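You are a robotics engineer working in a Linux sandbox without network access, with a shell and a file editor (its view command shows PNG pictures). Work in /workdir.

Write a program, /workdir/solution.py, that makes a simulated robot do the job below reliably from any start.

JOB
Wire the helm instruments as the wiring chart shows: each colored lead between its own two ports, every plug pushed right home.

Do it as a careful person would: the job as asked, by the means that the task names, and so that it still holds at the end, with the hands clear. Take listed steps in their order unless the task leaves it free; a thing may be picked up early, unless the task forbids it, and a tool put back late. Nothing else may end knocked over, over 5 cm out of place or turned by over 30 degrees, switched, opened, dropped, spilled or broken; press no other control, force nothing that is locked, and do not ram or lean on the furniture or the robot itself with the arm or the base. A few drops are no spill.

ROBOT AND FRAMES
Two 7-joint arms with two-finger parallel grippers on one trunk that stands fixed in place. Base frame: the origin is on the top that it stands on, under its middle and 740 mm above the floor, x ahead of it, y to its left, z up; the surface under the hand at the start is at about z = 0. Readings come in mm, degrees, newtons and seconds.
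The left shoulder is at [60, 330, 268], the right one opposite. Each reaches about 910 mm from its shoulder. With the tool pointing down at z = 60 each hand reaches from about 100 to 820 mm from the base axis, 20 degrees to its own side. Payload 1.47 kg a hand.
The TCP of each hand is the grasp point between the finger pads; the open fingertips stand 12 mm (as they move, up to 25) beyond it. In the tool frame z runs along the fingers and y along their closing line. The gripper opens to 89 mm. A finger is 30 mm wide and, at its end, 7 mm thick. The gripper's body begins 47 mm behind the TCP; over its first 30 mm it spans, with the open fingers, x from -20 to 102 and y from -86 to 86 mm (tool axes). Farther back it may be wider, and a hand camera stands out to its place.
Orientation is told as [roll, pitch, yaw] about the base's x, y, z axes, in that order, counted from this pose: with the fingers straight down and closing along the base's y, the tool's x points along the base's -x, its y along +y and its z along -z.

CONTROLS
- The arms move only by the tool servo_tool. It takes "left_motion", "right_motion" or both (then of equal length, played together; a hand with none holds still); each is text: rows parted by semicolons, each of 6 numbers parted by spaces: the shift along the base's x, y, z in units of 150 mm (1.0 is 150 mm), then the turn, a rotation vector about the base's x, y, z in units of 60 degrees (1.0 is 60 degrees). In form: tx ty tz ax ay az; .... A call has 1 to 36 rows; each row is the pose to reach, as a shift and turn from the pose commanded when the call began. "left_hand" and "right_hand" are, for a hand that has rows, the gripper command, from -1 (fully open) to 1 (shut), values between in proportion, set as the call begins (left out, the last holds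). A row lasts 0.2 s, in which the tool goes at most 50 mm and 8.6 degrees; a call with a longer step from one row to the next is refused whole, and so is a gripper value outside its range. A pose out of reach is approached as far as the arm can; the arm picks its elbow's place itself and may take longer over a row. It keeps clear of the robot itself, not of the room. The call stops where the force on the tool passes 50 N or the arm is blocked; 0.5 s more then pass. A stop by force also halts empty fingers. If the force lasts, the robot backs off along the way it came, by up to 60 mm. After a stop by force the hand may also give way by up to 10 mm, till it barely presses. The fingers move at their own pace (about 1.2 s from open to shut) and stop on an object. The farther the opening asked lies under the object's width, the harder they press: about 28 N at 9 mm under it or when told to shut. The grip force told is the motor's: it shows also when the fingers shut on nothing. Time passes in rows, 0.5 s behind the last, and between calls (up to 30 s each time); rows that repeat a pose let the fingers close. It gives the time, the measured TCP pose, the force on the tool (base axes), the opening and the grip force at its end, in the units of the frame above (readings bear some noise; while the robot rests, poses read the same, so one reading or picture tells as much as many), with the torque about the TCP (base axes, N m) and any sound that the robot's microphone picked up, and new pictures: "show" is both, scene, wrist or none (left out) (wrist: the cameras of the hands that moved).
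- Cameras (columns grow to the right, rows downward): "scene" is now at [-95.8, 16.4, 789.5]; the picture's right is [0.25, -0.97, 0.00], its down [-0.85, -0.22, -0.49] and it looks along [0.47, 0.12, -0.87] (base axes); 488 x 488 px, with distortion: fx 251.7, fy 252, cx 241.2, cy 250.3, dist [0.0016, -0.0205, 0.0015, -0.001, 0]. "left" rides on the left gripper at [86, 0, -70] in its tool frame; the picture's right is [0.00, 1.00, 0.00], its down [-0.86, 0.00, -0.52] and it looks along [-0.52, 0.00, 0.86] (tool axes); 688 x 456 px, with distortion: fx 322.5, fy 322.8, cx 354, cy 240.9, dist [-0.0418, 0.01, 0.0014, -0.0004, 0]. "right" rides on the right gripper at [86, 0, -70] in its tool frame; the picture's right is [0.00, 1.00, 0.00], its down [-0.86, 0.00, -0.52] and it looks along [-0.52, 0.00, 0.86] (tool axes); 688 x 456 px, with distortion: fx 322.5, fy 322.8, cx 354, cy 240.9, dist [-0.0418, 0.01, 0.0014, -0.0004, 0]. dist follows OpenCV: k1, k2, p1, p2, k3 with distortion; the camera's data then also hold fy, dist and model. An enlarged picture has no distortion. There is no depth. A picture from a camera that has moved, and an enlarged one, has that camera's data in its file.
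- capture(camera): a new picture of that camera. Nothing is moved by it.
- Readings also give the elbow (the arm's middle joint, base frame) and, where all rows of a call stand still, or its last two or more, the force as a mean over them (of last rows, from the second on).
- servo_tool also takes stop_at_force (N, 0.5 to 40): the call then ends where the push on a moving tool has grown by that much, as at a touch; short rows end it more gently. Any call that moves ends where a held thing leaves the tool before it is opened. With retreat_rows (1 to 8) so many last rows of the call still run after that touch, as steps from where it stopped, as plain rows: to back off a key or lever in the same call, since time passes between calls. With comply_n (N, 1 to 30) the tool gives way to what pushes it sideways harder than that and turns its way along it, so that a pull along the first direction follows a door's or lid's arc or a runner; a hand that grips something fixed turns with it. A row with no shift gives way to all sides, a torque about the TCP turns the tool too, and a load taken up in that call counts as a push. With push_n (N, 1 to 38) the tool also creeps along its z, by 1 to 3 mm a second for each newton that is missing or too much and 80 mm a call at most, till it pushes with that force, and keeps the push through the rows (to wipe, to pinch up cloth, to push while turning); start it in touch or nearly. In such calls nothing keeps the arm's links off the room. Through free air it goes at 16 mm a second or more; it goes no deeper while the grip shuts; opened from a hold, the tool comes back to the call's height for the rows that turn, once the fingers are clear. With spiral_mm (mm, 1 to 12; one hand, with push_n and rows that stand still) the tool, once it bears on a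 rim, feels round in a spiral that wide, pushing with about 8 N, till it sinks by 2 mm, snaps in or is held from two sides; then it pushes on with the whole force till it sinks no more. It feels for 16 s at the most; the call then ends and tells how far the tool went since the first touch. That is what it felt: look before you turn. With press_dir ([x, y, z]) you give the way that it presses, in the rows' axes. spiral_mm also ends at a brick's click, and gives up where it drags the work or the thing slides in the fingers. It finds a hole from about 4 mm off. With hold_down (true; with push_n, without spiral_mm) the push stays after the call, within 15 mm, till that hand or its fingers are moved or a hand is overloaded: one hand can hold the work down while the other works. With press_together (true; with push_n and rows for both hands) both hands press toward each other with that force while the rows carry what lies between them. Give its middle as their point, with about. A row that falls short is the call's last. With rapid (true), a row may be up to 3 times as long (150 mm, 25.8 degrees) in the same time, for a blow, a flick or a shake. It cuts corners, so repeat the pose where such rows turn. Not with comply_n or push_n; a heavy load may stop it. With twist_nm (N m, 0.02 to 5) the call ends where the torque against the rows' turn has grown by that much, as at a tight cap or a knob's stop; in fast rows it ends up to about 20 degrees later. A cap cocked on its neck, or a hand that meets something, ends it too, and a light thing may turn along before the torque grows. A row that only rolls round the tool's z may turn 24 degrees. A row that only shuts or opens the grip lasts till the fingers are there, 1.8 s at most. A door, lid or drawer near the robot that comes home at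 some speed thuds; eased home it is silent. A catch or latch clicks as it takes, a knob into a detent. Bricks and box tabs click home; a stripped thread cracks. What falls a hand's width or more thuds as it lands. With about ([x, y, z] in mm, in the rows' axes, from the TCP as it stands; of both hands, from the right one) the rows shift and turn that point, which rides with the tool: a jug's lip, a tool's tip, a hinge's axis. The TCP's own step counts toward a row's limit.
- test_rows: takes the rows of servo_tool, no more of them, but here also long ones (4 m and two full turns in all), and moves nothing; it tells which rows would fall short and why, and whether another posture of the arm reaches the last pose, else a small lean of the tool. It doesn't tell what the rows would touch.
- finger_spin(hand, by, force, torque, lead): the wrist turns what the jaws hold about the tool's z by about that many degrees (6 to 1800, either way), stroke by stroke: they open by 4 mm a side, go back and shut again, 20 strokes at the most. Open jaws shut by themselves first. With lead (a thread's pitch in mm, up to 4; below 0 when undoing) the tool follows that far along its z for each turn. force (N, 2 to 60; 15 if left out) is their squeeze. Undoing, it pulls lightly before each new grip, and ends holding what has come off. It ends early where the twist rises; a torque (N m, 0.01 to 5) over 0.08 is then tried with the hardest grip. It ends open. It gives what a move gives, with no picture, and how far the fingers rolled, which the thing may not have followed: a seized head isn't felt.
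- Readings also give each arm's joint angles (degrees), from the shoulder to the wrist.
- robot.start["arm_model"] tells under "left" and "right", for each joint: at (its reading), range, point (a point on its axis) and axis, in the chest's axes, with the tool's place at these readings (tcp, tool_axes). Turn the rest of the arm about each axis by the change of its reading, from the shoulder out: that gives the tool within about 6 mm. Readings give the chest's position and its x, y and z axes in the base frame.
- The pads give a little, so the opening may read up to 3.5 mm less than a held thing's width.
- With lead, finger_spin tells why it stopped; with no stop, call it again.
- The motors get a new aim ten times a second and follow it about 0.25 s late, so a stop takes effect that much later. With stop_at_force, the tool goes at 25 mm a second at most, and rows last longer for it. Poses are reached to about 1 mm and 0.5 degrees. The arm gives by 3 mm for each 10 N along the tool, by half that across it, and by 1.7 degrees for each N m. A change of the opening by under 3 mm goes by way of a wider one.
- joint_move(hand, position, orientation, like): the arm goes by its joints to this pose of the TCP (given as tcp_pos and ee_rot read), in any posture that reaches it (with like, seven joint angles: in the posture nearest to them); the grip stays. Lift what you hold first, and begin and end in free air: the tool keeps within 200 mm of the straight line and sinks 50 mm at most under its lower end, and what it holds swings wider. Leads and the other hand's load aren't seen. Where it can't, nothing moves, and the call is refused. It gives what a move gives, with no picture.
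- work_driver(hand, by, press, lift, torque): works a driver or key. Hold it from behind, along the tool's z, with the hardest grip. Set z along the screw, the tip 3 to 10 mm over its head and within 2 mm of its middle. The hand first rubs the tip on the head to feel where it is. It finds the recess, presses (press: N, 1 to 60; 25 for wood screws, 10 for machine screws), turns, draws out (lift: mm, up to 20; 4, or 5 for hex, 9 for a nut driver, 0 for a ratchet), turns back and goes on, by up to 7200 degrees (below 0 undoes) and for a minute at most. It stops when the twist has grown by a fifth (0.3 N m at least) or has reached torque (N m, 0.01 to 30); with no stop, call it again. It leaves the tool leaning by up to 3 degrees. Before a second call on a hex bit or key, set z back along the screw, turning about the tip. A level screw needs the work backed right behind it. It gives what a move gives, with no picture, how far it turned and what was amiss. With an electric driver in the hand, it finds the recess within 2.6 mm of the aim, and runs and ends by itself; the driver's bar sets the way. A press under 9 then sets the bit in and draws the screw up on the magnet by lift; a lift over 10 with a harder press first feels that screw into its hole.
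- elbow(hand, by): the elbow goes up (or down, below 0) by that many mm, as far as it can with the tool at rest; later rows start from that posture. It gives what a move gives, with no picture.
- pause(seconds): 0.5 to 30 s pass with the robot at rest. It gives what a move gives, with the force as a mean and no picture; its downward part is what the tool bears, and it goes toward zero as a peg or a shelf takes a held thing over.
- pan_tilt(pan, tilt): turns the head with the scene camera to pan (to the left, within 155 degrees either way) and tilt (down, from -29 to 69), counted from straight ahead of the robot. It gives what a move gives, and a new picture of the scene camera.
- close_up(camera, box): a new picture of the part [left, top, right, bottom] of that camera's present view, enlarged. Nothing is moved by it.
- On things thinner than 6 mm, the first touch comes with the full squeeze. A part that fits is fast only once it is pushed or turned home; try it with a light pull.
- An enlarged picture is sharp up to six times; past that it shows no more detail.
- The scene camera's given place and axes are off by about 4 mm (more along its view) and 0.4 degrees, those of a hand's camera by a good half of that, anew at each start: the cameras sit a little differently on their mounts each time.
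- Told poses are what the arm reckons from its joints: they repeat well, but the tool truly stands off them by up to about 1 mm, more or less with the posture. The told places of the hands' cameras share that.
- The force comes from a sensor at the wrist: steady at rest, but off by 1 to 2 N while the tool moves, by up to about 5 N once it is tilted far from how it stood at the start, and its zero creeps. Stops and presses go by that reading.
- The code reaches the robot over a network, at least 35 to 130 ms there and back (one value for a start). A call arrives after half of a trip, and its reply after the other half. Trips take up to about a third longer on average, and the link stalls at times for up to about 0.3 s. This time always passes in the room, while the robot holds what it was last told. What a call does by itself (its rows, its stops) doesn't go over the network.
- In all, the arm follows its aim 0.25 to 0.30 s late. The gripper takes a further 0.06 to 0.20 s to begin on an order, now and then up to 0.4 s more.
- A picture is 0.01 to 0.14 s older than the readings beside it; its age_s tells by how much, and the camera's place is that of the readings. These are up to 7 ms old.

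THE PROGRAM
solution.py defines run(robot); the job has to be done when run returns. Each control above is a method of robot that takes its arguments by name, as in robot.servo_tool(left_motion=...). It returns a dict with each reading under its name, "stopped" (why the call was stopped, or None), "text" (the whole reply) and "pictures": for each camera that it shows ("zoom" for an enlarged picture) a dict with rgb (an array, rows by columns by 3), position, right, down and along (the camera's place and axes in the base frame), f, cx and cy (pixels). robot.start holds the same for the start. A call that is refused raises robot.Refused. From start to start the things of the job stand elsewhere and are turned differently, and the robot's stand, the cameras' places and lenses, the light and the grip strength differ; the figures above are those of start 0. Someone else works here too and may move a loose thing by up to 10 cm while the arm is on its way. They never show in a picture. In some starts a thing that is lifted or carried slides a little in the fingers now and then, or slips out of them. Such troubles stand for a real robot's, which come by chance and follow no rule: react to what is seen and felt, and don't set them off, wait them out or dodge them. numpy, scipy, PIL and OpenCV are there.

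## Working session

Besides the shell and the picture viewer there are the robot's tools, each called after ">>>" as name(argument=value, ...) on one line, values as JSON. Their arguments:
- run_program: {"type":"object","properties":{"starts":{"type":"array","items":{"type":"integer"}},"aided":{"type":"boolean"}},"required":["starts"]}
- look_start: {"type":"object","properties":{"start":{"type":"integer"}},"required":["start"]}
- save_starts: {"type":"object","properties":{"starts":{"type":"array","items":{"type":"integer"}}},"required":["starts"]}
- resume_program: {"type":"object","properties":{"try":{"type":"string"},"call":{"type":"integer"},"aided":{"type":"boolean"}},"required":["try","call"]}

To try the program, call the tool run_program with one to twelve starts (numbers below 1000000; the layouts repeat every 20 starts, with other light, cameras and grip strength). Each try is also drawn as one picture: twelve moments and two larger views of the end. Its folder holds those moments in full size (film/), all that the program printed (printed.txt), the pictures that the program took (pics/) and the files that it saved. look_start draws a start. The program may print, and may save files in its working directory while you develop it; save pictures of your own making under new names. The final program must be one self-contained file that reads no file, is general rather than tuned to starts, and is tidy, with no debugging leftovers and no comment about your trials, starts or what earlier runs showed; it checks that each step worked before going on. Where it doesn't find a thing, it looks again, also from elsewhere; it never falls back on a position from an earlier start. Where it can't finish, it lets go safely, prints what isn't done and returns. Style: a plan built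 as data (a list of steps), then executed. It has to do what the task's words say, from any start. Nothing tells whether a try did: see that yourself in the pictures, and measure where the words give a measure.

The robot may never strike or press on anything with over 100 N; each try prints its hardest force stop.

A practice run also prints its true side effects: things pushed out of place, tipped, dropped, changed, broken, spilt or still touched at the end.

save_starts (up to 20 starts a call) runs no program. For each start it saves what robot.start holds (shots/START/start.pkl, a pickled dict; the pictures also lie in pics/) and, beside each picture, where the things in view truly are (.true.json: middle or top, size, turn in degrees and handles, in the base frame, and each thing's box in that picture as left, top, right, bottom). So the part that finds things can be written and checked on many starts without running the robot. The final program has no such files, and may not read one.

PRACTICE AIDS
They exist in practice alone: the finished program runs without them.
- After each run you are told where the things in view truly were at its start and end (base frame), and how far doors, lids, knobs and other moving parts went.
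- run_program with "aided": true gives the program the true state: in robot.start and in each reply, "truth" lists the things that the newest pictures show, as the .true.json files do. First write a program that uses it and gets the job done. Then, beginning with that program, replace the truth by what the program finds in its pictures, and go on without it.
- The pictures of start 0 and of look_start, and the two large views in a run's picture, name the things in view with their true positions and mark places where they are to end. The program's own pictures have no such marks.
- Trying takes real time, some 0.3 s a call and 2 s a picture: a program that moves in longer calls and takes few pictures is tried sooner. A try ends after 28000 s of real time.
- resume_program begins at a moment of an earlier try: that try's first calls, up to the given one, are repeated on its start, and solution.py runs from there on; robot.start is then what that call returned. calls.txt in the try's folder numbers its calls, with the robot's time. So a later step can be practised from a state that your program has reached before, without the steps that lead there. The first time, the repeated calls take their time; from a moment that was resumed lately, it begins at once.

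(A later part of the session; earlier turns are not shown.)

```bash
cd /workdir && sed -n 980,1428p solution.py
```

```text
        left, right = (self.panel.ports[number].centre for number in self.wiring[colour])
        span = min(distance(left, right), CABLE_LENGTH)
        reach = 2 * BODY_HALF + BOOT_LENGTH + 0.43 * np.sqrt(CABLE_LENGTH ** 2 - span ** 2)
        aside = abs((point - (left + right) / 2) @ self.panel.leftward)
        ahead = max(self.panel.room(point), 0.0)
        level = (aside / (span / 2 + margin)) ** 2.5 + (ahead / (reach + margin)) ** 2.5
        return max(1 - level ** 0.4, 0.0)

    def in_loop(self, colour, point, margin):
        return self.loop_depth(colour, point, margin) > 0.0

    def wired(self):
        return {step.colour for step in self.plan if step.inserted and self.mate(step).inserted}

    def open_ground(self, point):
        """The first place out from a point that is clear of the instruments and the wired leads."""
        while (self.panel.room(point) < 130.0
               or any(self.in_loop(colour, point, 30.0) for colour in self.wired())):
            point = point - 5.0 * self.panel.inward
        return point

    def is_trapped(self, step, goal):
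        """Whether carrying a plug to a goal would hook its cable round a lead that is wired."""
        plug, view = self.loose[step]
        end = [plug] + [piece for _, piece in trace_cable(view, plug, 120.0)]
        return any(self.in_loop(colour, part.centre, 10.0) and not self.in_loop(colour, goal, 0.0)
                   for colour in self.wired() & self.over[step.colour] for part in end)

    def in_the_way(self, step):
        """The steps whose plugs would end up under the lead of this one."""
        margin = 15.0 if self.mate(step).inserted else LOOP_MARGIN
        return [other for other, (plug, _) in self.loose.items()
                if other.colour != step.colour and other.moves < MOVES / 2
                and self.in_loop(step.colour, plug.centre, margin)]

    def hindrance(self, step):
        """How hard a step's plug is to take where it lies."""
        if step not in self.loose:
            return 8.0
        plug, _ = self.loose[step]
        return (2.0 * step.failures + 1.0 * max(step.moves - 1, 0)
                + 2.0 * (not self.hand_fits(plug.at(-GRIP_BACK * X), plug.yaw))
                + 4.0 * plug_covered(self.views, plug)
                + 1.0 * plug_flanked(self.views, plug, np.arange(-6, 36, 2)))

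    def bother(self, step):
        """How awkward it would be to do a step now. A lead is best drawn along, not pushed."""
        mate = self.mate(step)
        cost = (self.hindrance(step) + 1.5 * len(self.in_the_way(step))
                + 24.0 * bool(self.over[step.colour] - self.wired()))
        if mate.inserted:
            return cost - 12.0
        if mate in self.loose:
            apart = step.end * (step.port.centre - self.loose[mate][0].centre) @ self.panel.leftward
            cost += np.clip(1.5 - apart / 150.0, 0.0, 3.0)
            cost += 5.0 * self.is_trapped(mate, mate.port.centre)
        return cost + 0.8 * self.hindrance(mate)

    # Taking hold of plugs and cables

    def is_covered(self, hand, plug, view):
        """Whether a lead still seems to pass over a plug when seen from both sides as well."""
        views, hover = [view], hand.position
        for side in (1.0, -1.0):
            if plug_covered(views, plug):
                place = hover + turn(hand.yaw).apply([50.0, 45.0 * side, 75.0])
                place += min(self.clearance(place, hand.yaw), 0.0) * self.panel.inward
                hand.move(place, settle=1)
                views.append(hand.look_at(plug.centre + 20.0 * Z, 1.8))
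        return plug_covered(views, plug)

    def natural_yaw(self, step):
        """A plug's yaw, counted the way that its lead has been bent open."""
        return 70.0 * step.end + wrap(self.loose[step][0].yaw - 70.0 * step.end)

    def pick(self, step, hand, yaw):
        """Take a step's plug and lift it a little. Gives where it lies in the hand, or None."""
        plug, _ = self.loose[step]
        hand.move(at_height(plug.at(-GRIP_BACK * X), HOVER), yaw, settle=1)
        view = hand.look_at(plug.centre + 5.0 * Z)
        seen = refind_plug(view, plug, step.port.kind)
        if seen is None and not near_any(plug.centre, step.bad_places, 15.0):
            step.bad_places += (plug.centre,)
            raise Trouble("the plug was no longer where it had been seen")
        if seen is None or self.is_covered(hand, seen, view):
            return None

        skew = wrap(2.0 * (yaw - plug.yaw)) / 2.0
        yaw += wrap(seen.yaw - plug.yaw) * (abs(skew) < 1.0)
        tight = plug_flanked([view], seen, np.arange(-6, 36, 2)) and abs(skew) < 1.0
        on_cable = plug_flanked([view], seen, [CABLE_RADIUS - PLUG_RADIUS])
        height = max(GRIP_HEIGHT + 2.5 * on_cable, seen.centre[2] + 17.0)
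        hand.lower(at_height(seen.at(-GRIP_BACK * X), height), yaw,
                   NARROW_OPENING if tight else WIDE_OPENING)
        if hand.position[2] < height + 3.0:
            hand.grip(0.0)
        if hand.gap < 1.0:
            raise Trouble("the fingers closed on nothing")
        if abs(hand.gap - BODY_WIDTH[step.port.kind]) < 2.0:
            held = hand.rotation.inv().apply(seen.centre - hand.position) * [1, 0, 1]
            hand.move(hand.position + LIFT * Z, pace=10.0, settle=1)
            if not (tight and self.is_hooked(step, hand, held)):
                return np.r_[held, 0.0]
            hand.move(hand.position - (LIFT - 2.0) * Z, pace=5.0, stop_at_force=4.0)
        hand.grip(WIDE_OPENING)
        return None

    @staticmethod
    def is_hooked(step, hand, held):
        """Whether another lead has come up with the plug in the fingers."""
        top = held + grid(np.arange(-18, 13), np.arange(-4, 5), [4]).reshape(-1, 3)
        top = hand.position + hand.rotation.apply(top)
        return occupied([hand.look_at(top.mean(0))], others(step.colour), top)

    # Making room

    def drawback(self, step, place, loops):
        """How poor a place would be for a step's plug to wait in, out of these leads' loops."""
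        (_, view), mate = self.loose[step], self.mate(step)
        around = place.at(grid(np.arange(-36, 36, 2), np.arange(-30, 31, 2), [-4]))
        depths = {colour: self.loop_depth(colour, place.centre, LOOP_MARGIN + 12.0)
                  for colour in self.wiring if colour != step.colour}
        deepest = max((depths[colour] for colour in loops), default=0.0)
        cost = (8.0 * (deepest > 0.0) + 12.0 * deepest + 1.0 * any(depths.values())
                + 12.0 * (not self.hand_fits(place.centre + 25.0 * self.panel.inward, place.yaw))
                + 12.0 * (place.centre[0] < 200.0 or not handy(place.centre))
                + 3.0 * occupied([view], others(step.colour), around)
                + 3.0 * near_any(place.centre, step.bad_places, 80.0))
        for other, (plug, _) in self.loose.items():
            apart = distance(plug.centre, place.centre)
            cost += 6.0 * (other is not step and apart < 50) + 8.0 * (other is mate and apart < 70)
        if mate.inserted:
            apart = step.end * (place.centre - mate.port.centre) @ self.panel.leftward
            cost += (12.0 * (distance(place.centre, mate.port.centre) > 0.85 * CABLE_LENGTH)
                     + max(200.0 - apart, 0.0) / 25.0)
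        return cost

    def would_cross(self, step, place):
        """Whether taking a plug to a place would cross its own lead, or one that lies on it."""
        plug, view = self.loose[step]
        for other, (end, _) in self.loose.items():
            before, after = ([plug.centre, place.centre] - end.centre) @ self.panel.leftward
            if (other.colour in {step.colour, *self.over[step.colour]}
                    and abs(before) > 25.0 and before * after < 0.0):
                return True
        axis = grid([-BODY_HALF, 0.0, BODY_HALF], [0], [-4])
        count = 2 * int(distance(plug.centre, place.centre))
        way = np.linspace(plug.at(axis), place.at(axis), count)
        return occupied([view], self.over[step.colour], way)

    def waiting_place(self, step, loops):
        """The best place to lay a step's plug, facing the instruments; None if all are poor."""
        plug, _ = self.loose[step]
        yaw = np.clip(self.natural_yaw(step), -20.0, 20.0)
        choices = []
        for length, off in product(range(20, 301, 10), range(-105, 106, 15)):
            place = Spot(step.colour, plug.centre - length * heading(off), yaw)
            cost = self.drawback(step, place, loops)
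            if cost < 8.0 and not self.would_cross(step, place):
                choices.append((cost + length / 60.0 + abs(off) / 40.0, place))
        return min(choices, key=first, default=(None, None))[1]

    def untwisted_place(self, step):
        """Where to lay a plug whose cable is twisted round another loose lead, or None."""
        plug, view = self.loose[step]
        for other, (end, _) in self.loose.items():
            if other.colour not in self.over[step.colour] or self.mate(step).inserted:
                continue
            pivot = find_twist(view, plug, end)
            if pivot is None:
                continue
            arm = plug.centre - pivot
            swing = wrap(yaw_of(end.centre - pivot) - yaw_of(arm))
            swing += np.copysign(np.degrees(55.0 / np.linalg.norm(arm)), swing)
            place = Spot(step.colour, pivot + turn(swing).apply(arm),
                         self.natural_yaw(step) + 0.6 * swing)
            if handy(place.centre):
                return place
        return None

    def pull_cost(self, step, loops, along, piece, shift):
        """How poor it would be to pull a piece of cable, that far along the lead, by a shift."""
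        (plug, view), mate = self.loose[step], self.mate(step)
        goal = piece.centre + shift
        way = np.linspace(piece.centre + 0.2 * shift, goal, 2 * int(np.linalg.norm(shift)))
        snags = any(self.in_loop(colour, point, 15.0) != self.in_loop(colour, piece.centre, 0.0)
                    for colour in self.wired() for point in way[::-40])
        snags |= any(self.in_loop(colour, piece.centre, 0.0)
                     for colour in self.wired() & self.over[step.colour])
        taut = mate.inserted and distance(goal, mate.port.centre) > CABLE_LENGTH - along
        yaw = yaw_of(plug.centre - goal)
        return (self.drawback(step, Spot(step.colour, goal + along * heading(yaw), yaw), loops)
                + 8.0 * occupied([view], self.over[step.colour], way) + 30.0 * (snags or taut))

    def pulls(self, step, loops):
        """The better ways to pull a step's plug out by its cable, as (cost, piece, shift)."""
        plug, view = self.loose[step]
        for along, piece in trace_cable(view, plug)[2::2]:
            hold = (along / 60.0 + 6.0 * (not handy(piece.centre))
                    + 20.0 * cable_crowded(self.views, piece)
                    + 25.0 * near_any(piece.centre, step.bad_places, 15.0))
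            choices = []
            for length, off in product(range(50, 291, 30), (0, -25, 25, -50, 50, -80, 80)):
                shift = length * heading(yaw_of(piece.centre - plug.centre) + off)
                goal = piece.centre + shift
                if handy(goal) and distance(goal, plug.centre) > along + 35.0:
                    cost = self.pull_cost(step, loops, along, piece, shift)
                    choices.append((hold + cost + length / 100.0 + abs(off) / 40.0, piece, shift))
            yield from sorted(choices, key=first)[:4:3]

    def choose_pull(self, step, loops):
        """A piece of cable, where to pull it, and the hand and yaw that can do so."""
        for _, piece, shift in sorted(self.pulls(step, loops), key=first)[:10]:
            grip = at_height(piece.centre, FINGER_REACH)
            yaws = sorted([wrap(piece.yaw), wrap(piece.yaw + 180.0)], key=abs)
            hand, yaw = self.choose_hand(grip, grip + shift, [(yaw, yaw) for yaw in yaws])
            if hand:
                return piece, shift, hand, yaw
        raise Trouble("neither the plug nor its cable can be reached")

    def drag(self, step, loops):
        """Pull a plug that cannot be taken where it lies into the open, by its cable."""
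        step.moves += 1
        self.let_go()
        piece, shift, hand, yaw = self.choose_pull(step, loops)
        step.bad_places += (piece.centre,)
        hand.move(at_height(piece.centre, HOVER), yaw, settle=1)
        centre = refind_cable(hand.look_at(piece.centre), piece)
        if centre is None:
            raise Trouble("the cable was no longer where it had been seen")
        if hand.lower(at_height(centre, FINGER_REACH + 0.8), yaw, NARROW_OPENING):
            hand.shift_by(1.5 * Z)
        hand.grip(0.0)
        if not 1.0 < hand.gap < 5.0 * CABLE_RADIUS:
            raise Trouble("the fingers did not get the cable")
        hand.shift_by(6.0 * Z)
        if hand.move(hand.position + shift, pace=10.0, stop_at_force=4.0):
            hand.shift_by(-8.0 * shift / np.linalg.norm(shift))
        if distance(hand.position[:2], centre[:2]) > 30.0:
            step.bad_places = step.bad_places[:-1]
        hand.grip(NARROW_OPENING)
        self.let_go()

    def relay(self, step, place, high):
        """Take a step's plug and lay it down at a place. Gives whether it could be taken."""
        plug, _ = self.loose[step]
        natural, swing = self.natural_yaw(step), place.yaw - self.natural_yaw(step)
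        grip, goal = (at_height(spot.at(-GRIP_BACK * X), GRIP_HEIGHT) for spot in (plug, place))
        yaws = natural + np.copysign([0.0, 12.0, 180.0], -natural)
        hand, yaw = self.choose_hand(grip, goal, [(yaw, yaw + swing) for yaw in yaws])
        if hand is None or self.pick(step, hand, yaw) is None:
            return False
        step.moves += 1
        if high:
            hand.move(at_height(hand.position, CARRY_HEIGHT - 12.0), pace=15.0)
        hand.move(at_height(goal, hand.position[2]), hand.yaw + swing, pace=15.0)
        hand.move(goal + 2.5 * Z, pace=5.0, stop_at_force=4.0)
        hand.grip(WIDE_OPENING)
        self.let_go()
        return True

    def untwist(self, step, place):
        """Lift a plug over the lead that its cable is twisted round."""
        if not self.relay(step, place, high=True):
            raise Trouble("its cable is twisted round another lead")

    def set_aside(self, step, loops):
        """Lay a step's plug down out of the loops of these leads, or else pull it out of them."""
        place = self.waiting_place(step, loops)
        if place and not self.is_trapped(step, place.centre):
            way = np.linspace(self.loose[step][0].centre, place.centre, 5)
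            high = any(self.in_loop(colour, at, 15.0) for colour in self.wired() for at in way)
            if self.relay(step, place, high):
                return
        self.drag(step, loops)

    # Plugging in

    def aim(self, step, hand, held):
        """Look at the plug in the fingers and its port together. Gives where the plug lies."""
        port, panel = step.port, self.panel
        tip = held[:3] + (BODY_HALF + TIP_LENGTH[port.kind]) * X
        before = port.centre - 55.0 * panel.inward + 15.0 * Z
        hand.move(before - turn(panel.yaw).apply(tip), panel.yaw, pace=20.0, settle=2)
        view = hand.look_at(before - 18.0 * panel.inward + 5.0 * Z, 2.1)
        held, share = fit_held(view, step.colour, port.kind, hand.position, hand.rotation, held)
        if share < 0.5 or abs(held[3]) > 10.0 or hand.gap < 12.0:
            raise Trouble("the plug does not sit right in the fingers")
        centre, share = refind_port(view, port, panel.yaw)
        if share < 0.4:
            raise Trouble("the port cannot be seen")
        port.centre = centre
        return held

    def push(self, hand, **how):
        """Push the held plug toward the instruments. Gives whether it was heard to snap in."""
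        reply = hand.shift_by(rows=9, push_n=PUSH, press_dir=self.panel.inward.tolist(), **how)
        return "snap" in str(reply.get("heard", ""))

    def insert(self, step, hand, held):
        """Carry a plug to its port and push it in. A lead's second plug lifts the cable clear."""
        port, panel = step.port, self.panel
        height = LOOP_HEIGHT if self.mate(step).inserted else CARRY_HEIGHT
        hand.move(at_height(hand.position, height), pace=15.0)
        aside = abs((hand.position - port.centre) @ panel.leftward)
        wide = np.clip(0.6 * aside, 95.0, 190.0)
        hand.move(at_height(port.centre - wide * panel.inward, height), panel.yaw, pace=20.0)
        length = TIP_LENGTH[port.kind]
        for how in (dict(comply_n=2.0), dict(spiral_mm=4.0), dict(spiral_mm=6.0)):
            held = self.aim(step, hand, held)
            pitch = max(-held[3], -6.0) if abs(held[3]) > 3.0 else 0.0
            tip = held[:3] + turn(0.0, held[3]).apply((BODY_HALF + length) * X)
            mouth = port.centre - 4.0 * panel.inward
            hand.place(mouth - turn(panel.yaw, pitch).apply(tip), panel.yaw, pitch)
            snapped = self.push(hand, **how)
            depth = (hand.position + hand.rotation.apply(tip) - port.centre) @ panel.inward
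            if snapped or depth > 0.6 * length:
                if not snapped:
                    self.push(hand, comply_n=2.0)
                step.hand, step.inserted = hand, True
                return self.release(hand)
            hand.shift_by(-28.0 * panel.inward)
        raise Trouble("the plug did not go into its port")

    def release(self, hand):
        """Leave a plug in its port. The arm still aims beyond the port, so it backs off first."""
        hand.grip(WIDE_OPENING)
        hand.shift_by(5.0 * Z - 24.0 * self.panel.inward)
        hand.move(hand.position + 35.0 * Z, pace=20.0)

    def inspect(self, step):
        """How far a step's plug stands out of its port; None if it is not in it."""
        hand, port, panel = step.hand, step.port, self.panel
        for aside in (0.0, 25.0):
            hand.move(at_height(port.centre - 30.0 * panel.inward + aside * panel.leftward, 150.0),
                      panel.yaw, settle=1, gap=FULL_GAP)
            out = stand_out(hand.look_at(port.centre - BODY_HALF * panel.inward, 3.0),
                            step.colour, port, panel.yaw)
            if out is not None:
                return out
        return None

    def make_sure(self, step):
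        """See that a plug is right home, and push it again if it is not."""
        hand, panel = step.hand, self.panel
        step.home = False
        self.make_way(hand, [step.port.centre[1]])
        for _ in range(3):
            out = self.inspect(step)
            if out is None:
                step.inserted = False
                raise Trouble("the plug came out of its port")
            if out < HOME_WITHIN:
                step.home = True
                return
            grip = step.port.centre - (out + BODY_HALF + GRIP_BACK) * panel.inward + 21.0 * Z
            if not hand.lower(grip, panel.yaw, WIDE_OPENING):
                hand.grip(0.0)
                self.push(hand, comply_n=2.0)
            self.release(hand)
        raise Trouble("the plug does not go right home")

    def plug_in(self, step):
        """Do a step, or else move its plug to where the step can be done."""
        plug, _ = self.loose[step]
        if step.moves < MOVES / 2 and self.is_trapped(step, step.port.centre):
            return self.drag(step, self.wired())
        natural = self.natural_yaw(step)
        hand, yaw = self.choose_hand(
            at_height(plug.at(-GRIP_BACK * X), GRIP_HEIGHT),
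            step.port.centre - 60.0 * self.panel.inward + 21.0 * Z,
            [(natural + skew, self.panel.yaw) for skew in np.copysign([0.0, 12.0], -natural)])
        if hand is None:
            return self.set_aside(step, self.wired())
        held = self.pick(step, hand, yaw)
        if held is None:
            return self.drag(step, self.wired())
        self.insert(step, hand, held)
        return self.make_sure(step)

    # Working through the plan

    def attempt(self, action, step, *details):
        """Do an action for a step; if it fails, count that and let go."""
        try:
            action(step, *details)
        except (Trouble, self.robot.Refused) as trouble:
            step.failures += 1
            step.trouble = str(trouble)
            self.let_go()

    def next_move(self):
        """What to do next, as (action, step, details); None if nothing more can be done."""
        steps = [step for step in self.plan if not step.inserted]
        if not any(step.has_tries for step in steps):
            return None
        self.survey(steps)
        for step in self.loose:
            place = step.moves + step.failures < 3 and self.untwisted_place(step)
            if place:
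                return self.untwist, step, place
        step = min((step for step in self.loose if step.has_tries), key=self.bother, default=None)
        if step is None:
            return None
        loops = self.wired() | {step.colour}
        for other in sorted(self.in_the_way(step), key=self.hindrance):
            if self.waiting_place(other, loops):
                return self.set_aside, other, loops
        return self.plug_in, step

    def check_plugs(self):
        """See that no plug has been pulled out by the work on the other leads."""
        for step in self.plan:
            if step.inserted:
                self.withdraw()
                self.attempt(self.make_sure, step)
        for hand in self.hands:
            hand.heard_pop = False

    def execute(self, plan):
        """Do the steps, the easiest first, till every plug has been seen to be home."""
        self.plan = plan
        for _ in range(3):
            for move in iter(self.next_move, None):
                self.attempt(*move)
                if any(hand.heard_pop for hand in self.hands):
                    self.check_plugs()
            self.check_plugs()
            if all(step.home for step in plan):
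                break
        self.withdraw()


def run(robot):
    helm, plan = Helm(robot), []
    try:
        for preparation in (helm.get_ready, helm.calibrate, helm.study_chart, helm.study_ports):
            preparation()
        plan = make_plan(helm.wiring, helm.panel.ports)
        helm.execute(plan)
    except (Trouble, robot.Refused) as trouble:
        print(f"Stopped: {trouble}")
        with suppress(Trouble, robot.Refused):
            helm.let_go()
    for colour in HUES.keys() - {step.colour for step in plan}:
        print(f"Not done: the {colour} lead (its ports are not known)")
    for step in plan:
        if not step.home:
            print(f"Not done: {step} ({step.trouble})")
```

>>> run_program(starts=[200,201,202,203,204,205,206,207,208,209], aided=false)

```text
start 200: the program ran to its end; ended at 478 s after 342 calls; force stops 0; side effects: none; picture: runs/019_start200/film.png
truly, at the start (base frame, mm): blue lead middle [275.0, 235.0, 3.0]; blue plug middle [393.0, 302.0, 8.0], turned -88.0 degrees; blue plug middle [399.0, 178.0, 8.0], turned -87.0 degrees; green lead middle [292.0, 455.0, 3.0]; green plug middle [415.0, 514.0, 8.0], turned -91.0 degrees; green plug middle [412.0, 390.0, 8.0], turned -91.0 degrees; red lead middle [178.0, -161.0, 3.0]; red plug middle [303.0, -111.0, 8.0], turned -95.0 degrees; red plug middle [292.0, -234.0, 8.0], turned -95.0 degrees; yellow lead middle [292.0, 10.0, 3.0]; yellow plug middle [418.0, 58.0, 8.0], turned -96.0 degrees; yellow plug middle [404.0, -65.0, 8.0], turned -96.0 degrees
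truly, at the end (base frame, mm): blue lead middle [360.0, 312.0, 21.0]; blue plug middle [467.0, 435.0, 43.0], turned -89.0 degrees; blue plug middle [467.0, 190.0, 42.0], turned -90.0 degrees; green lead middle [356.0, 190.0, 21.0]; green plug middle [467.0, 300.0, 42.0], turned -90.0 degrees; green plug middle [467.0, 80.0, 42.0], turned -90.0 degrees; red lead middle [352.0, -72.0, 21.0]; red plug middle [465.0, 20.0, 42.0], turned -90.0 degrees; red plug middle [465.0, -167.0, 42.0], turned -90.0 degrees; yellow lead middle [352.0, -155.0, 22.0]; yellow plug middle [465.0, -63.0, 42.0], turned -90.0 degrees; yellow plug middle [465.0, -245.0, 42.0], turned -90.0 degrees

start 201: the program ran to its end; ended at 380 s after 273 calls; force stops 0; side effects: none; picture: runs/019_start201/film.png
truly, at the start (base frame, mm): blue lead middle [272.0, 96.0, 3.0]; blue plug middle [404.0, 127.0, 8.0], turned -104.0 degrees; blue plug middle [375.0, 7.0, 8.0], turned -104.0 degrees; green lead middle [290.0, 386.0, 3.0]; green plug middle [425.0, 407.0, 8.0], turned -108.0 degrees; green plug middle [387.0, 289.0, 8.0], turned -108.0 degrees; red lead middle [288.0, -175.0, 3.0]; red plug middle [403.0, -106.0, 8.0], turned -86.0 degrees; red plug middle [411.0, -229.0, 8.0], turned -86.0 degrees; yellow lead middle [242.0, -102.0, 5.0]; yellow plug middle [368.0, -56.0, 8.0], turned -97.0 degrees; yellow plug middle [353.0, -178.0, 8.0], turned -98.0 degrees
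truly, at the end (base frame, mm): blue lead middle [360.0, 212.0, 20.0]; blue plug middle [467.0, 335.0, 42.0], turned -90.0 degrees; blue plug middle [467.0, 90.0, 42.0], turned -90.0 degrees; green lead middle [356.0, 90.0, 21.0]; green plug middle [467.0, 200.0, 42.0], turned -90.0 degrees; green plug middle [467.0, -20.0, 42.0], turned -90.0 degrees; red lead middle [352.0, -172.0, 21.0]; red plug middle [465.0, -80.0, 42.0], turned -90.0 degrees; red plug middle [465.0, -267.0, 42.0], turned -90.0 degrees; yellow lead middle [352.0, -255.0, 21.0]; yellow plug middle [465.0, -163.0, 42.0], turned -90.0 degrees; yellow plug middle [465.0, -345.0, 42.0], turned -90.0 degrees

start 202: the program ran to its end; ended at 565 s after 383 calls; force stops 0; side effects: none; picture: runs/019_start202/film.png
truly, at the start (base frame, mm): blue lead middle [244.0, 79.0, 5.0]; blue plug middle [363.0, 145.0, 8.0], turned -87.0 degrees; blue plug middle [368.0, 21.0, 8.0], turned -88.0 degrees; green lead middle [281.0, 107.0, 3.0]; green plug middle [393.0, 181.0, 8.0], turned -85.0 degrees; green plug middle [410.0, 58.0, 8.0], turned -84.0 degrees; red lead middle [258.0, -270.0, 3.0]; red plug middle [390.0, -254.0, 8.0], turned -109.0 degrees; red plug middle [350.0, -370.0, 8.0], turned -111.0 degrees; yellow lead middle [268.0, -143.0, 3.0]; yellow plug middle [362.0, -54.0, 8.0], turned -74.0 degrees; yellow plug middle [404.0, -168.0, 8.0], turned -75.0 degrees
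truly, at the end (base frame, mm): blue lead middle [360.0, 163.0, 20.0]; blue plug middle [467.0, 285.0, 42.0], turned -90.0 degrees; blue plug middle [467.0, 40.0, 42.0], turned -90.0 degrees; green lead middle [356.0, 39.0, 21.0]; green plug middle [467.0, 150.0, 42.0], turned -90.0 degrees; green plug middle [467.0, -70.0, 42.0], turned -90.0 degrees; red lead middle [352.0, -222.0, 21.0]; red plug middle [465.0, -130.0, 42.0], turned -90.0 degrees; red plug middle [465.0, -317.0, 42.0], turned -90.0 degrees; yellow lead middle [352.0, -305.0, 21.0]; yellow plug middle [465.0, -213.0, 42.0], turned -90.0 degrees; yellow plug middle [465.0, -395.0, 42.0], turned -90.0 degrees; wiring chart middle [675.0, 340.0, 186.0], turned -86.0 degrees

start 203: the program ran to its end; ended at 623 s after 406 calls; force stops 0; side effects: none; picture: runs/019_start203/film.png
truly, at the start (base frame, mm): blue lead middle [239.0, 90.0, 3.0]; blue plug middle [357.0, 159.0, 8.0], turned -87.0 degrees; blue plug middle [363.0, 35.0, 8.0], turned -87.0 degrees; green lead middle [231.0, 332.0, 3.0]; green plug middle [363.0, 362.0, 8.0], turned -104.0 degrees; green plug middle [332.0, 242.0, 8.0], turned -104.0 degrees; red lead middle [221.0, -140.0, 3.0]; red plug middle [351.0, -105.0, 8.0], turned -102.0 degrees; red plug middle [324.0, -227.0, 8.0], turned -102.0 degrees; yellow lead middle [238.0, 11.0, 5.0]; yellow plug middle [355.0, 72.0, 8.0], turned -91.0 degrees; yellow plug middle [358.0, -53.0, 8.0], turned -89.0 degrees
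truly, at the end (base frame, mm): blue lead middle [360.0, 212.0, 20.0]; blue plug middle [467.0, 335.0, 42.0], turned -90.0 degrees; blue plug middle [467.0, 90.0, 42.0], turned -90.0 degrees; green lead middle [356.0, 90.0, 21.0]; green plug middle [467.0, 200.0, 42.0], turned -90.0 degrees; green plug middle [467.0, -20.0, 42.0], turned -90.0 degrees; red lead middle [352.0, -173.0, 22.0]; red plug middle [465.0, -80.0, 42.0], turned -90.0 degrees; red plug middle [465.0, -267.0, 42.0], turned -90.0 degrees; yellow lead middle [352.0, -253.0, 20.0]; yellow plug middle [465.0, -163.0, 43.0], turned -90.0 degrees; yellow plug middle [465.0, -345.0, 42.0], turned -90.0 degrees; wiring chart middle [685.0, 283.0, 186.0], turned -84.0 degrees

start 204: the program ran to its end; ended at 421 s after 296 calls; force stops 0; side effects: none; picture: runs/019_start204/film.png
truly, at the start (base frame, mm): blue lead middle [284.0, 150.0, 3.0]; blue plug middle [396.0, 228.0, 8.0], turned -82.0 degrees; blue plug middle [412.0, 105.0, 8.0], turned -82.0 degrees; green lead middle [298.0, 424.0, 3.0]; green plug middle [412.0, 497.0, 8.0], turned -85.0 degrees; green plug middle [424.0, 373.0, 8.0], turned -85.0 degrees; red lead middle [258.0, -172.0, 3.0]; red plug middle [391.0, -150.0, 8.0], turned -108.0 degrees; red plug middle [352.0, -268.0, 8.0], turned -108.0 degrees; yellow lead middle [205.0, 34.0, 4.0]; yellow plug middle [320.0, 104.0, 8.0], turned -86.0 degrees; yellow plug middle [327.0, -20.0, 8.0], turned -86.0 degrees
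truly, at the end (base frame, mm): blue lead middle [360.0, 314.0, 20.0]; blue plug middle [467.0, 435.0, 42.0], turned -90.0 degrees; blue plug middle [467.0, 190.0, 42.0], turned -90.0 degrees; green lead middle [356.0, 190.0, 21.0]; green plug middle [467.0, 300.0, 43.0], turned -90.0 degrees; green plug middle [467.0, 80.0, 42.0], turned -90.0 degrees; red lead middle [352.0, -72.0, 20.0]; red plug middle [465.0, 20.0, 42.0], turned -90.0 degrees; red plug middle [465.0, -167.0, 42.0], turned -90.0 degrees; yellow lead middle [352.0, -154.0, 21.0]; yellow plug middle [465.0, -63.0, 43.0], turned -89.0 degrees; yellow plug middle [465.0, -244.0, 41.0], turned -91.0 degrees

start 205: the program ran to its end; ended at 409 s after 287 calls; force stops 0; side effects: none; picture: runs/019_start205/film.png
truly, at the start (base frame, mm): blue lead middle [261.0, 47.0, 3.0]; blue plug middle [368.0, 130.0, 8.0], turned -79.0 degrees; blue plug middle [391.0, 8.0, 8.0], turned -79.0 degrees; green lead middle [225.0, 240.0, 3.0]; green plug middle [341.0, 312.0, 8.0], turned -85.0 degrees; green plug middle [351.0, 188.0, 8.0], turned -85.0 degrees; red lead middle [237.0, -339.0, 3.0]; red plug middle [354.0, -273.0, 8.0], turned -88.0 degrees; red plug middle [358.0, -397.0, 8.0], turned -88.0 degrees; yellow lead middle [233.0, -90.0, 3.0]; yellow plug middle [356.0, -37.0, 8.0], turned -94.0 degrees; yellow plug middle [347.0, -161.0, 8.0], turned -94.0 degrees
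truly, at the end (base frame, mm): blue lead middle [360.0, 214.0, 21.0]; blue plug middle [467.0, 335.0, 42.0], turned -90.0 degrees; blue plug middle [467.0, 90.0, 42.0], turned -90.0 degrees; green lead middle [356.0, 90.0, 21.0]; green plug middle [467.0, 200.0, 42.0], turned -90.0 degrees; green plug middle [467.0, -20.0, 42.0], turned -90.0 degrees; red lead middle [352.0, -173.0, 21.0]; red plug middle [465.0, -80.0, 42.0], turned -90.0 degrees; red plug middle [465.0, -267.0, 42.0], turned -90.0 degrees; yellow lead middle [352.0, -255.0, 20.0]; yellow plug middle [465.0, -163.0, 42.0], turned -90.0 degrees; yellow plug middle [465.0, -345.0, 42.0], turned -90.0 degrees; wiring chart middle [699.0, 312.0, 186.0], turned -90.0 degrees

start 206: the program ran to its end; ended at 499 s after 319 calls; force stops 0; side effects: none; picture: runs/019_start206/film.png
truly, at the start (base frame, mm): blue lead middle [240.0, 129.0, 3.0]; blue plug middle [333.0, 229.0, 8.0], turned -70.0 degrees; blue plug middle [375.0, 113.0, 8.0], turned -70.0 degrees; green lead middle [388.0, 216.0, 6.0]; green plug middle [477.0, 306.0, 8.0], turned -65.0 degrees; green plug middle [530.0, 193.0, 8.0], turned -65.0 degrees; red lead middle [206.0, -209.0, 3.0]; red plug middle [342.0, -189.0, 8.0], turned -105.0 degrees; red plug middle [298.0, -304.0, 8.0], turned -110.0 degrees; yellow lead middle [272.0, -84.0, 3.0]; yellow plug middle [371.0, 3.0, 8.0], turned -80.0 degrees; yellow plug middle [403.0, -117.0, 8.0], turned -74.0 degrees
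truly, at the end (base frame, mm): blue lead middle [360.0, 263.0, 21.0]; blue plug middle [467.0, 385.0, 42.0], turned -90.0 degrees; blue plug middle [467.0, 140.0, 42.0], turned -90.0 degrees; green lead middle [357.0, 150.0, 19.0]; green plug middle [467.0, 250.0, 42.0], turned -90.0 degrees; green plug middle [467.0, 30.0, 42.0], turned -90.0 degrees; red lead middle [352.0, -122.0, 21.0]; red plug middle [465.0, -30.0, 42.0], turned -90.0 degrees; red plug middle [465.0, -217.0, 42.0], turned -90.0 degrees; yellow lead middle [352.0, -205.0, 21.0]; yellow plug middle [465.0, -113.0, 42.0], turned -90.0 degrees; yellow plug middle [465.0, -295.0, 42.0], turned -90.0 degrees

start 207: the program ran to its end; ended at 422 s after 299 calls; force stops 0; side effects: none; picture: runs/019_start207/film.png
truly, at the start (base frame, mm): blue lead middle [231.0, 53.0, 3.0]; blue plug middle [334.0, 152.0, 8.0], turned -72.0 degrees; blue plug middle [356.0, 32.0, 8.0], turned -69.0 degrees; green lead middle [212.0, 244.0, 3.0]; green plug middle [311.0, 337.0, 8.0], turned -74.0 degrees; green plug middle [346.0, 218.0, 8.0], turned -74.0 degrees; red lead middle [253.0, -303.0, 3.0]; red plug middle [358.0, -219.0, 8.0], turned -79.0 degrees; red plug middle [382.0, -341.0, 8.0], turned -79.0 degrees; yellow lead middle [204.0, -81.0, 3.0]; yellow plug middle [331.0, -35.0, 8.0], turned -93.0 degrees; yellow plug middle [316.0, -139.0, 8.0], turned -91.0 degrees
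truly, at the end (base frame, mm): blue lead middle [360.0, 212.0, 21.0]; blue plug middle [467.0, 335.0, 42.0], turned -89.0 degrees; blue plug middle [467.0, 90.0, 42.0], turned -90.0 degrees; green lead middle [356.0, 90.0, 21.0]; green plug middle [467.0, 200.0, 42.0], turned -90.0 degrees; green plug middle [467.0, -20.0, 42.0], turned -90.0 degrees; red lead middle [352.0, -173.0, 21.0]; red plug middle [465.0, -80.0, 42.0], turned -90.0 degrees; red plug middle [465.0, -267.0, 42.0], turned -90.0 degrees; yellow lead middle [352.0, -255.0, 22.0]; yellow plug middle [465.0, -163.0, 42.0], turned -90.0 degrees; yellow plug middle [465.0, -345.0, 42.0], turned -90.0 degrees; wiring chart middle [680.0, 357.0, 186.0], turned -92.0 degrees

start 208: the program ran to its end; ended at 495 s after 332 calls; force stops 0; side effects: none; picture: runs/019_start208/film.png
truly, at the start (base frame, mm): blue lead middle [236.0, 93.0, 5.0]; blue plug middle [352.0, 164.0, 8.0], turned -86.0 degrees; blue plug middle [362.0, 40.0, 8.0], turned -85.0 degrees; green lead middle [200.0, 202.0, 3.0]; green plug middle [335.0, 226.0, 8.0], turned -107.0 degrees; green plug middle [296.0, 104.0, 8.0], turned -105.0 degrees; red lead middle [284.0, -233.0, 3.0]; red plug middle [418.0, -234.0, 8.0], turned -118.0 degrees; red plug middle [361.0, -344.0, 8.0], turned -118.0 degrees; yellow lead middle [255.0, -10.0, 5.0]; yellow plug middle [388.0, -31.0, 8.0], turned -127.0 degrees; yellow plug middle [313.0, -131.0, 8.0], turned -127.0 degrees
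truly, at the end (base frame, mm): blue lead middle [360.0, 213.0, 21.0]; blue plug middle [467.0, 335.0, 42.0], turned -90.0 degrees; blue plug middle [467.0, 90.0, 43.0], turned -90.0 degrees; green lead middle [356.0, 90.0, 21.0]; green plug middle [467.0, 200.0, 42.0], turned -90.0 degrees; green plug middle [467.0, -20.0, 42.0], turned -90.0 degrees; red lead middle [352.0, -172.0, 22.0]; red plug middle [465.0, -80.0, 42.0], turned -90.0 degrees; red plug middle [465.0, -267.0, 42.0], turned -90.0 degrees; yellow lead middle [352.0, -255.0, 21.0]; yellow plug middle [465.0, -163.0, 43.0], turned -89.0 degrees; yellow plug middle [465.0, -345.0, 42.0], turned -90.0 degrees; wiring chart middle [691.0, 348.0, 186.0], turned -93.0 degrees

start 209: the program ran to its end; ended at 376 s after 254 calls; force stops 0; side effects: none; picture: runs/019_start209/film.png
truly, at the start (base frame, mm): blue lead middle [279.0, 163.0, 3.0]; blue plug middle [391.0, 237.0, 8.0], turned -83.0 degrees; blue plug middle [408.0, 114.0, 8.0], turned -85.0 degrees; green lead middle [263.0, 424.0, 3.0]; green plug middle [375.0, 501.0, 8.0], turned -82.0 degrees; green plug middle [392.0, 378.0, 8.0], turned -82.0 degrees; red lead middle [222.0, -157.0, 3.0]; red plug middle [356.0, -146.0, 8.0], turned -113.0 degrees; red plug middle [308.0, -261.0, 8.0], turned -113.0 degrees; yellow lead middle [270.0, 173.0, 6.0]; yellow plug middle [417.0, 165.0, 8.0], turned -111.0 degrees; yellow plug middle [331.0, 65.0, 8.0], turned -119.0 degrees
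truly, at the end (base frame, mm): blue lead middle [360.0, 313.0, 20.0]; blue plug middle [467.0, 435.0, 42.0], turned -90.0 degrees; blue plug middle [467.0, 190.0, 42.0], turned -90.0 degrees; green lead middle [356.0, 190.0, 21.0]; green plug middle [467.0, 300.0, 42.0], turned -90.0 degrees; green plug middle [467.0, 80.0, 42.0], turned -90.0 degrees; red lead middle [352.0, -74.0, 21.0]; red plug middle [465.0, 20.0, 42.0], turned -90.0 degrees; red plug middle [465.0, -167.0, 42.0], turned -90.0 degrees; yellow lead middle [352.0, -153.0, 21.0]; yellow plug middle [465.0, -63.0, 42.0], turned -90.0 degrees; yellow plug middle [465.0, -245.0, 42.0], turned -90.0 degrees
```

View /workdir/runs/019_start203/film.png

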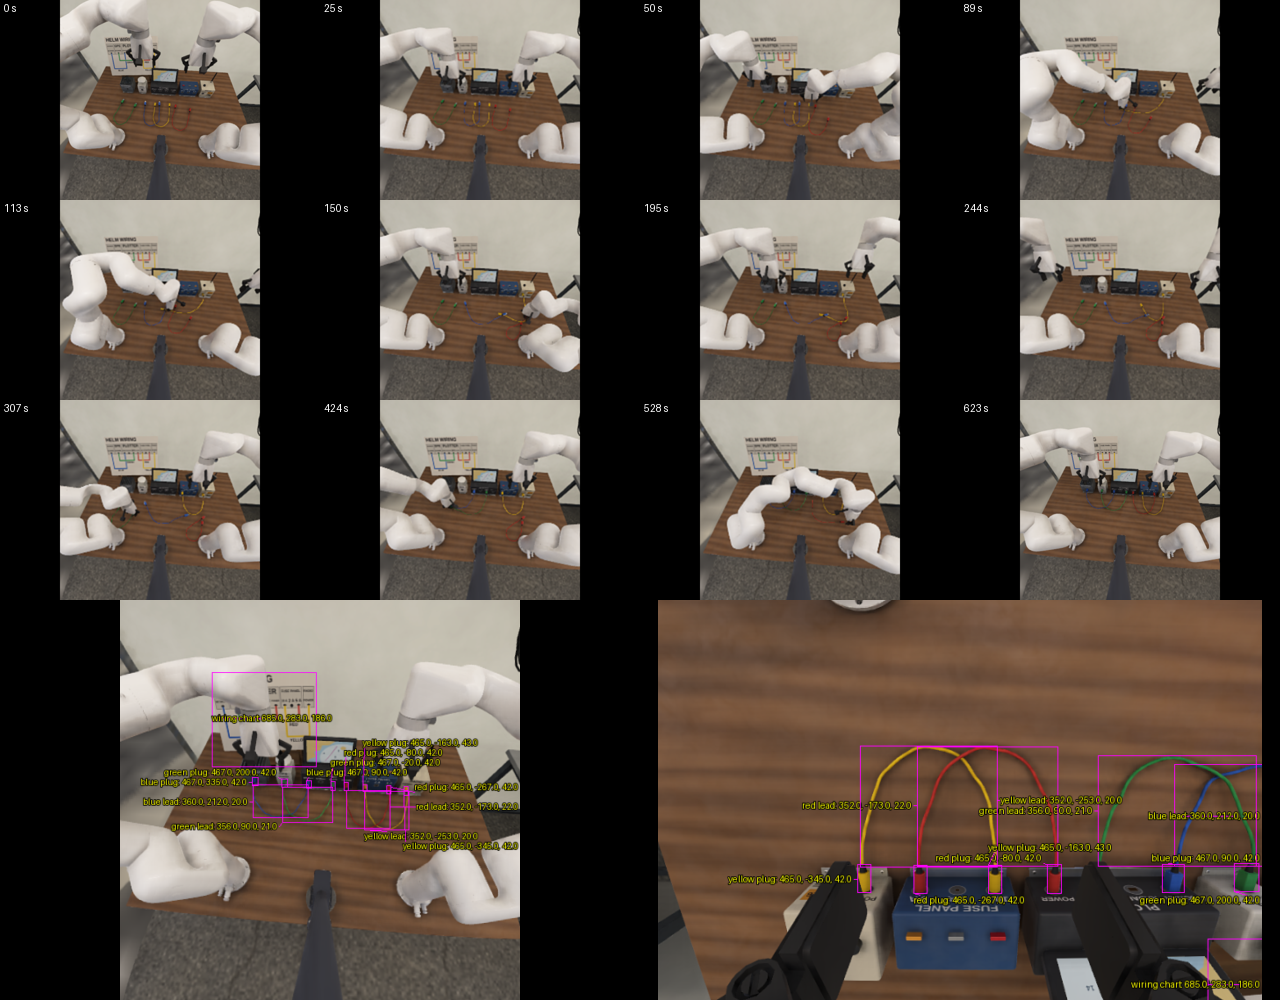

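```bash
cd /workdir && for d in runs/019_start*; do echo "== $d printed: $(wc -c < $d/printed.txt)"; done; ls runs/019_start203; head -20 runs/019_start203/calls.txt | cut -c1-250
```

```text
== runs/019_start200 printed: 0
== runs/019_start201 printed: 0
== runs/019_start202 printed: 0
== runs/019_start203 printed: 0
== runs/019_start204 printed: 0
== runs/019_start205 printed: 0
== runs/019_start206 printed: 0
== runs/019_start207 printed: 0
== runs/019_start208 printed: 0
== runs/019_start209 printed: 0
calls.txt
film
film.png
pics
printed.txt
solution.py
1 1.4 s joint_move
2 2.7 s joint_move
3 5.2 s servo_tool
4 5.3 s close_up
5 8.0 s servo_tool
6 8.0 s close_up
7 8.1 s capture
8 10.2 s servo_tool
9 10.2 s close_up
10 10.7 s close_up
11 11.1 s close_up
12 13.3 s servo_tool
13 13.4 s close_up
14 13.8 s close_up
15 14.4 s close_up
16 17.0 s servo_tool
17 19.2 s servo_tool
18 19.2 s capture
19 19.3 s capture
20 24.5 s test_rows
```

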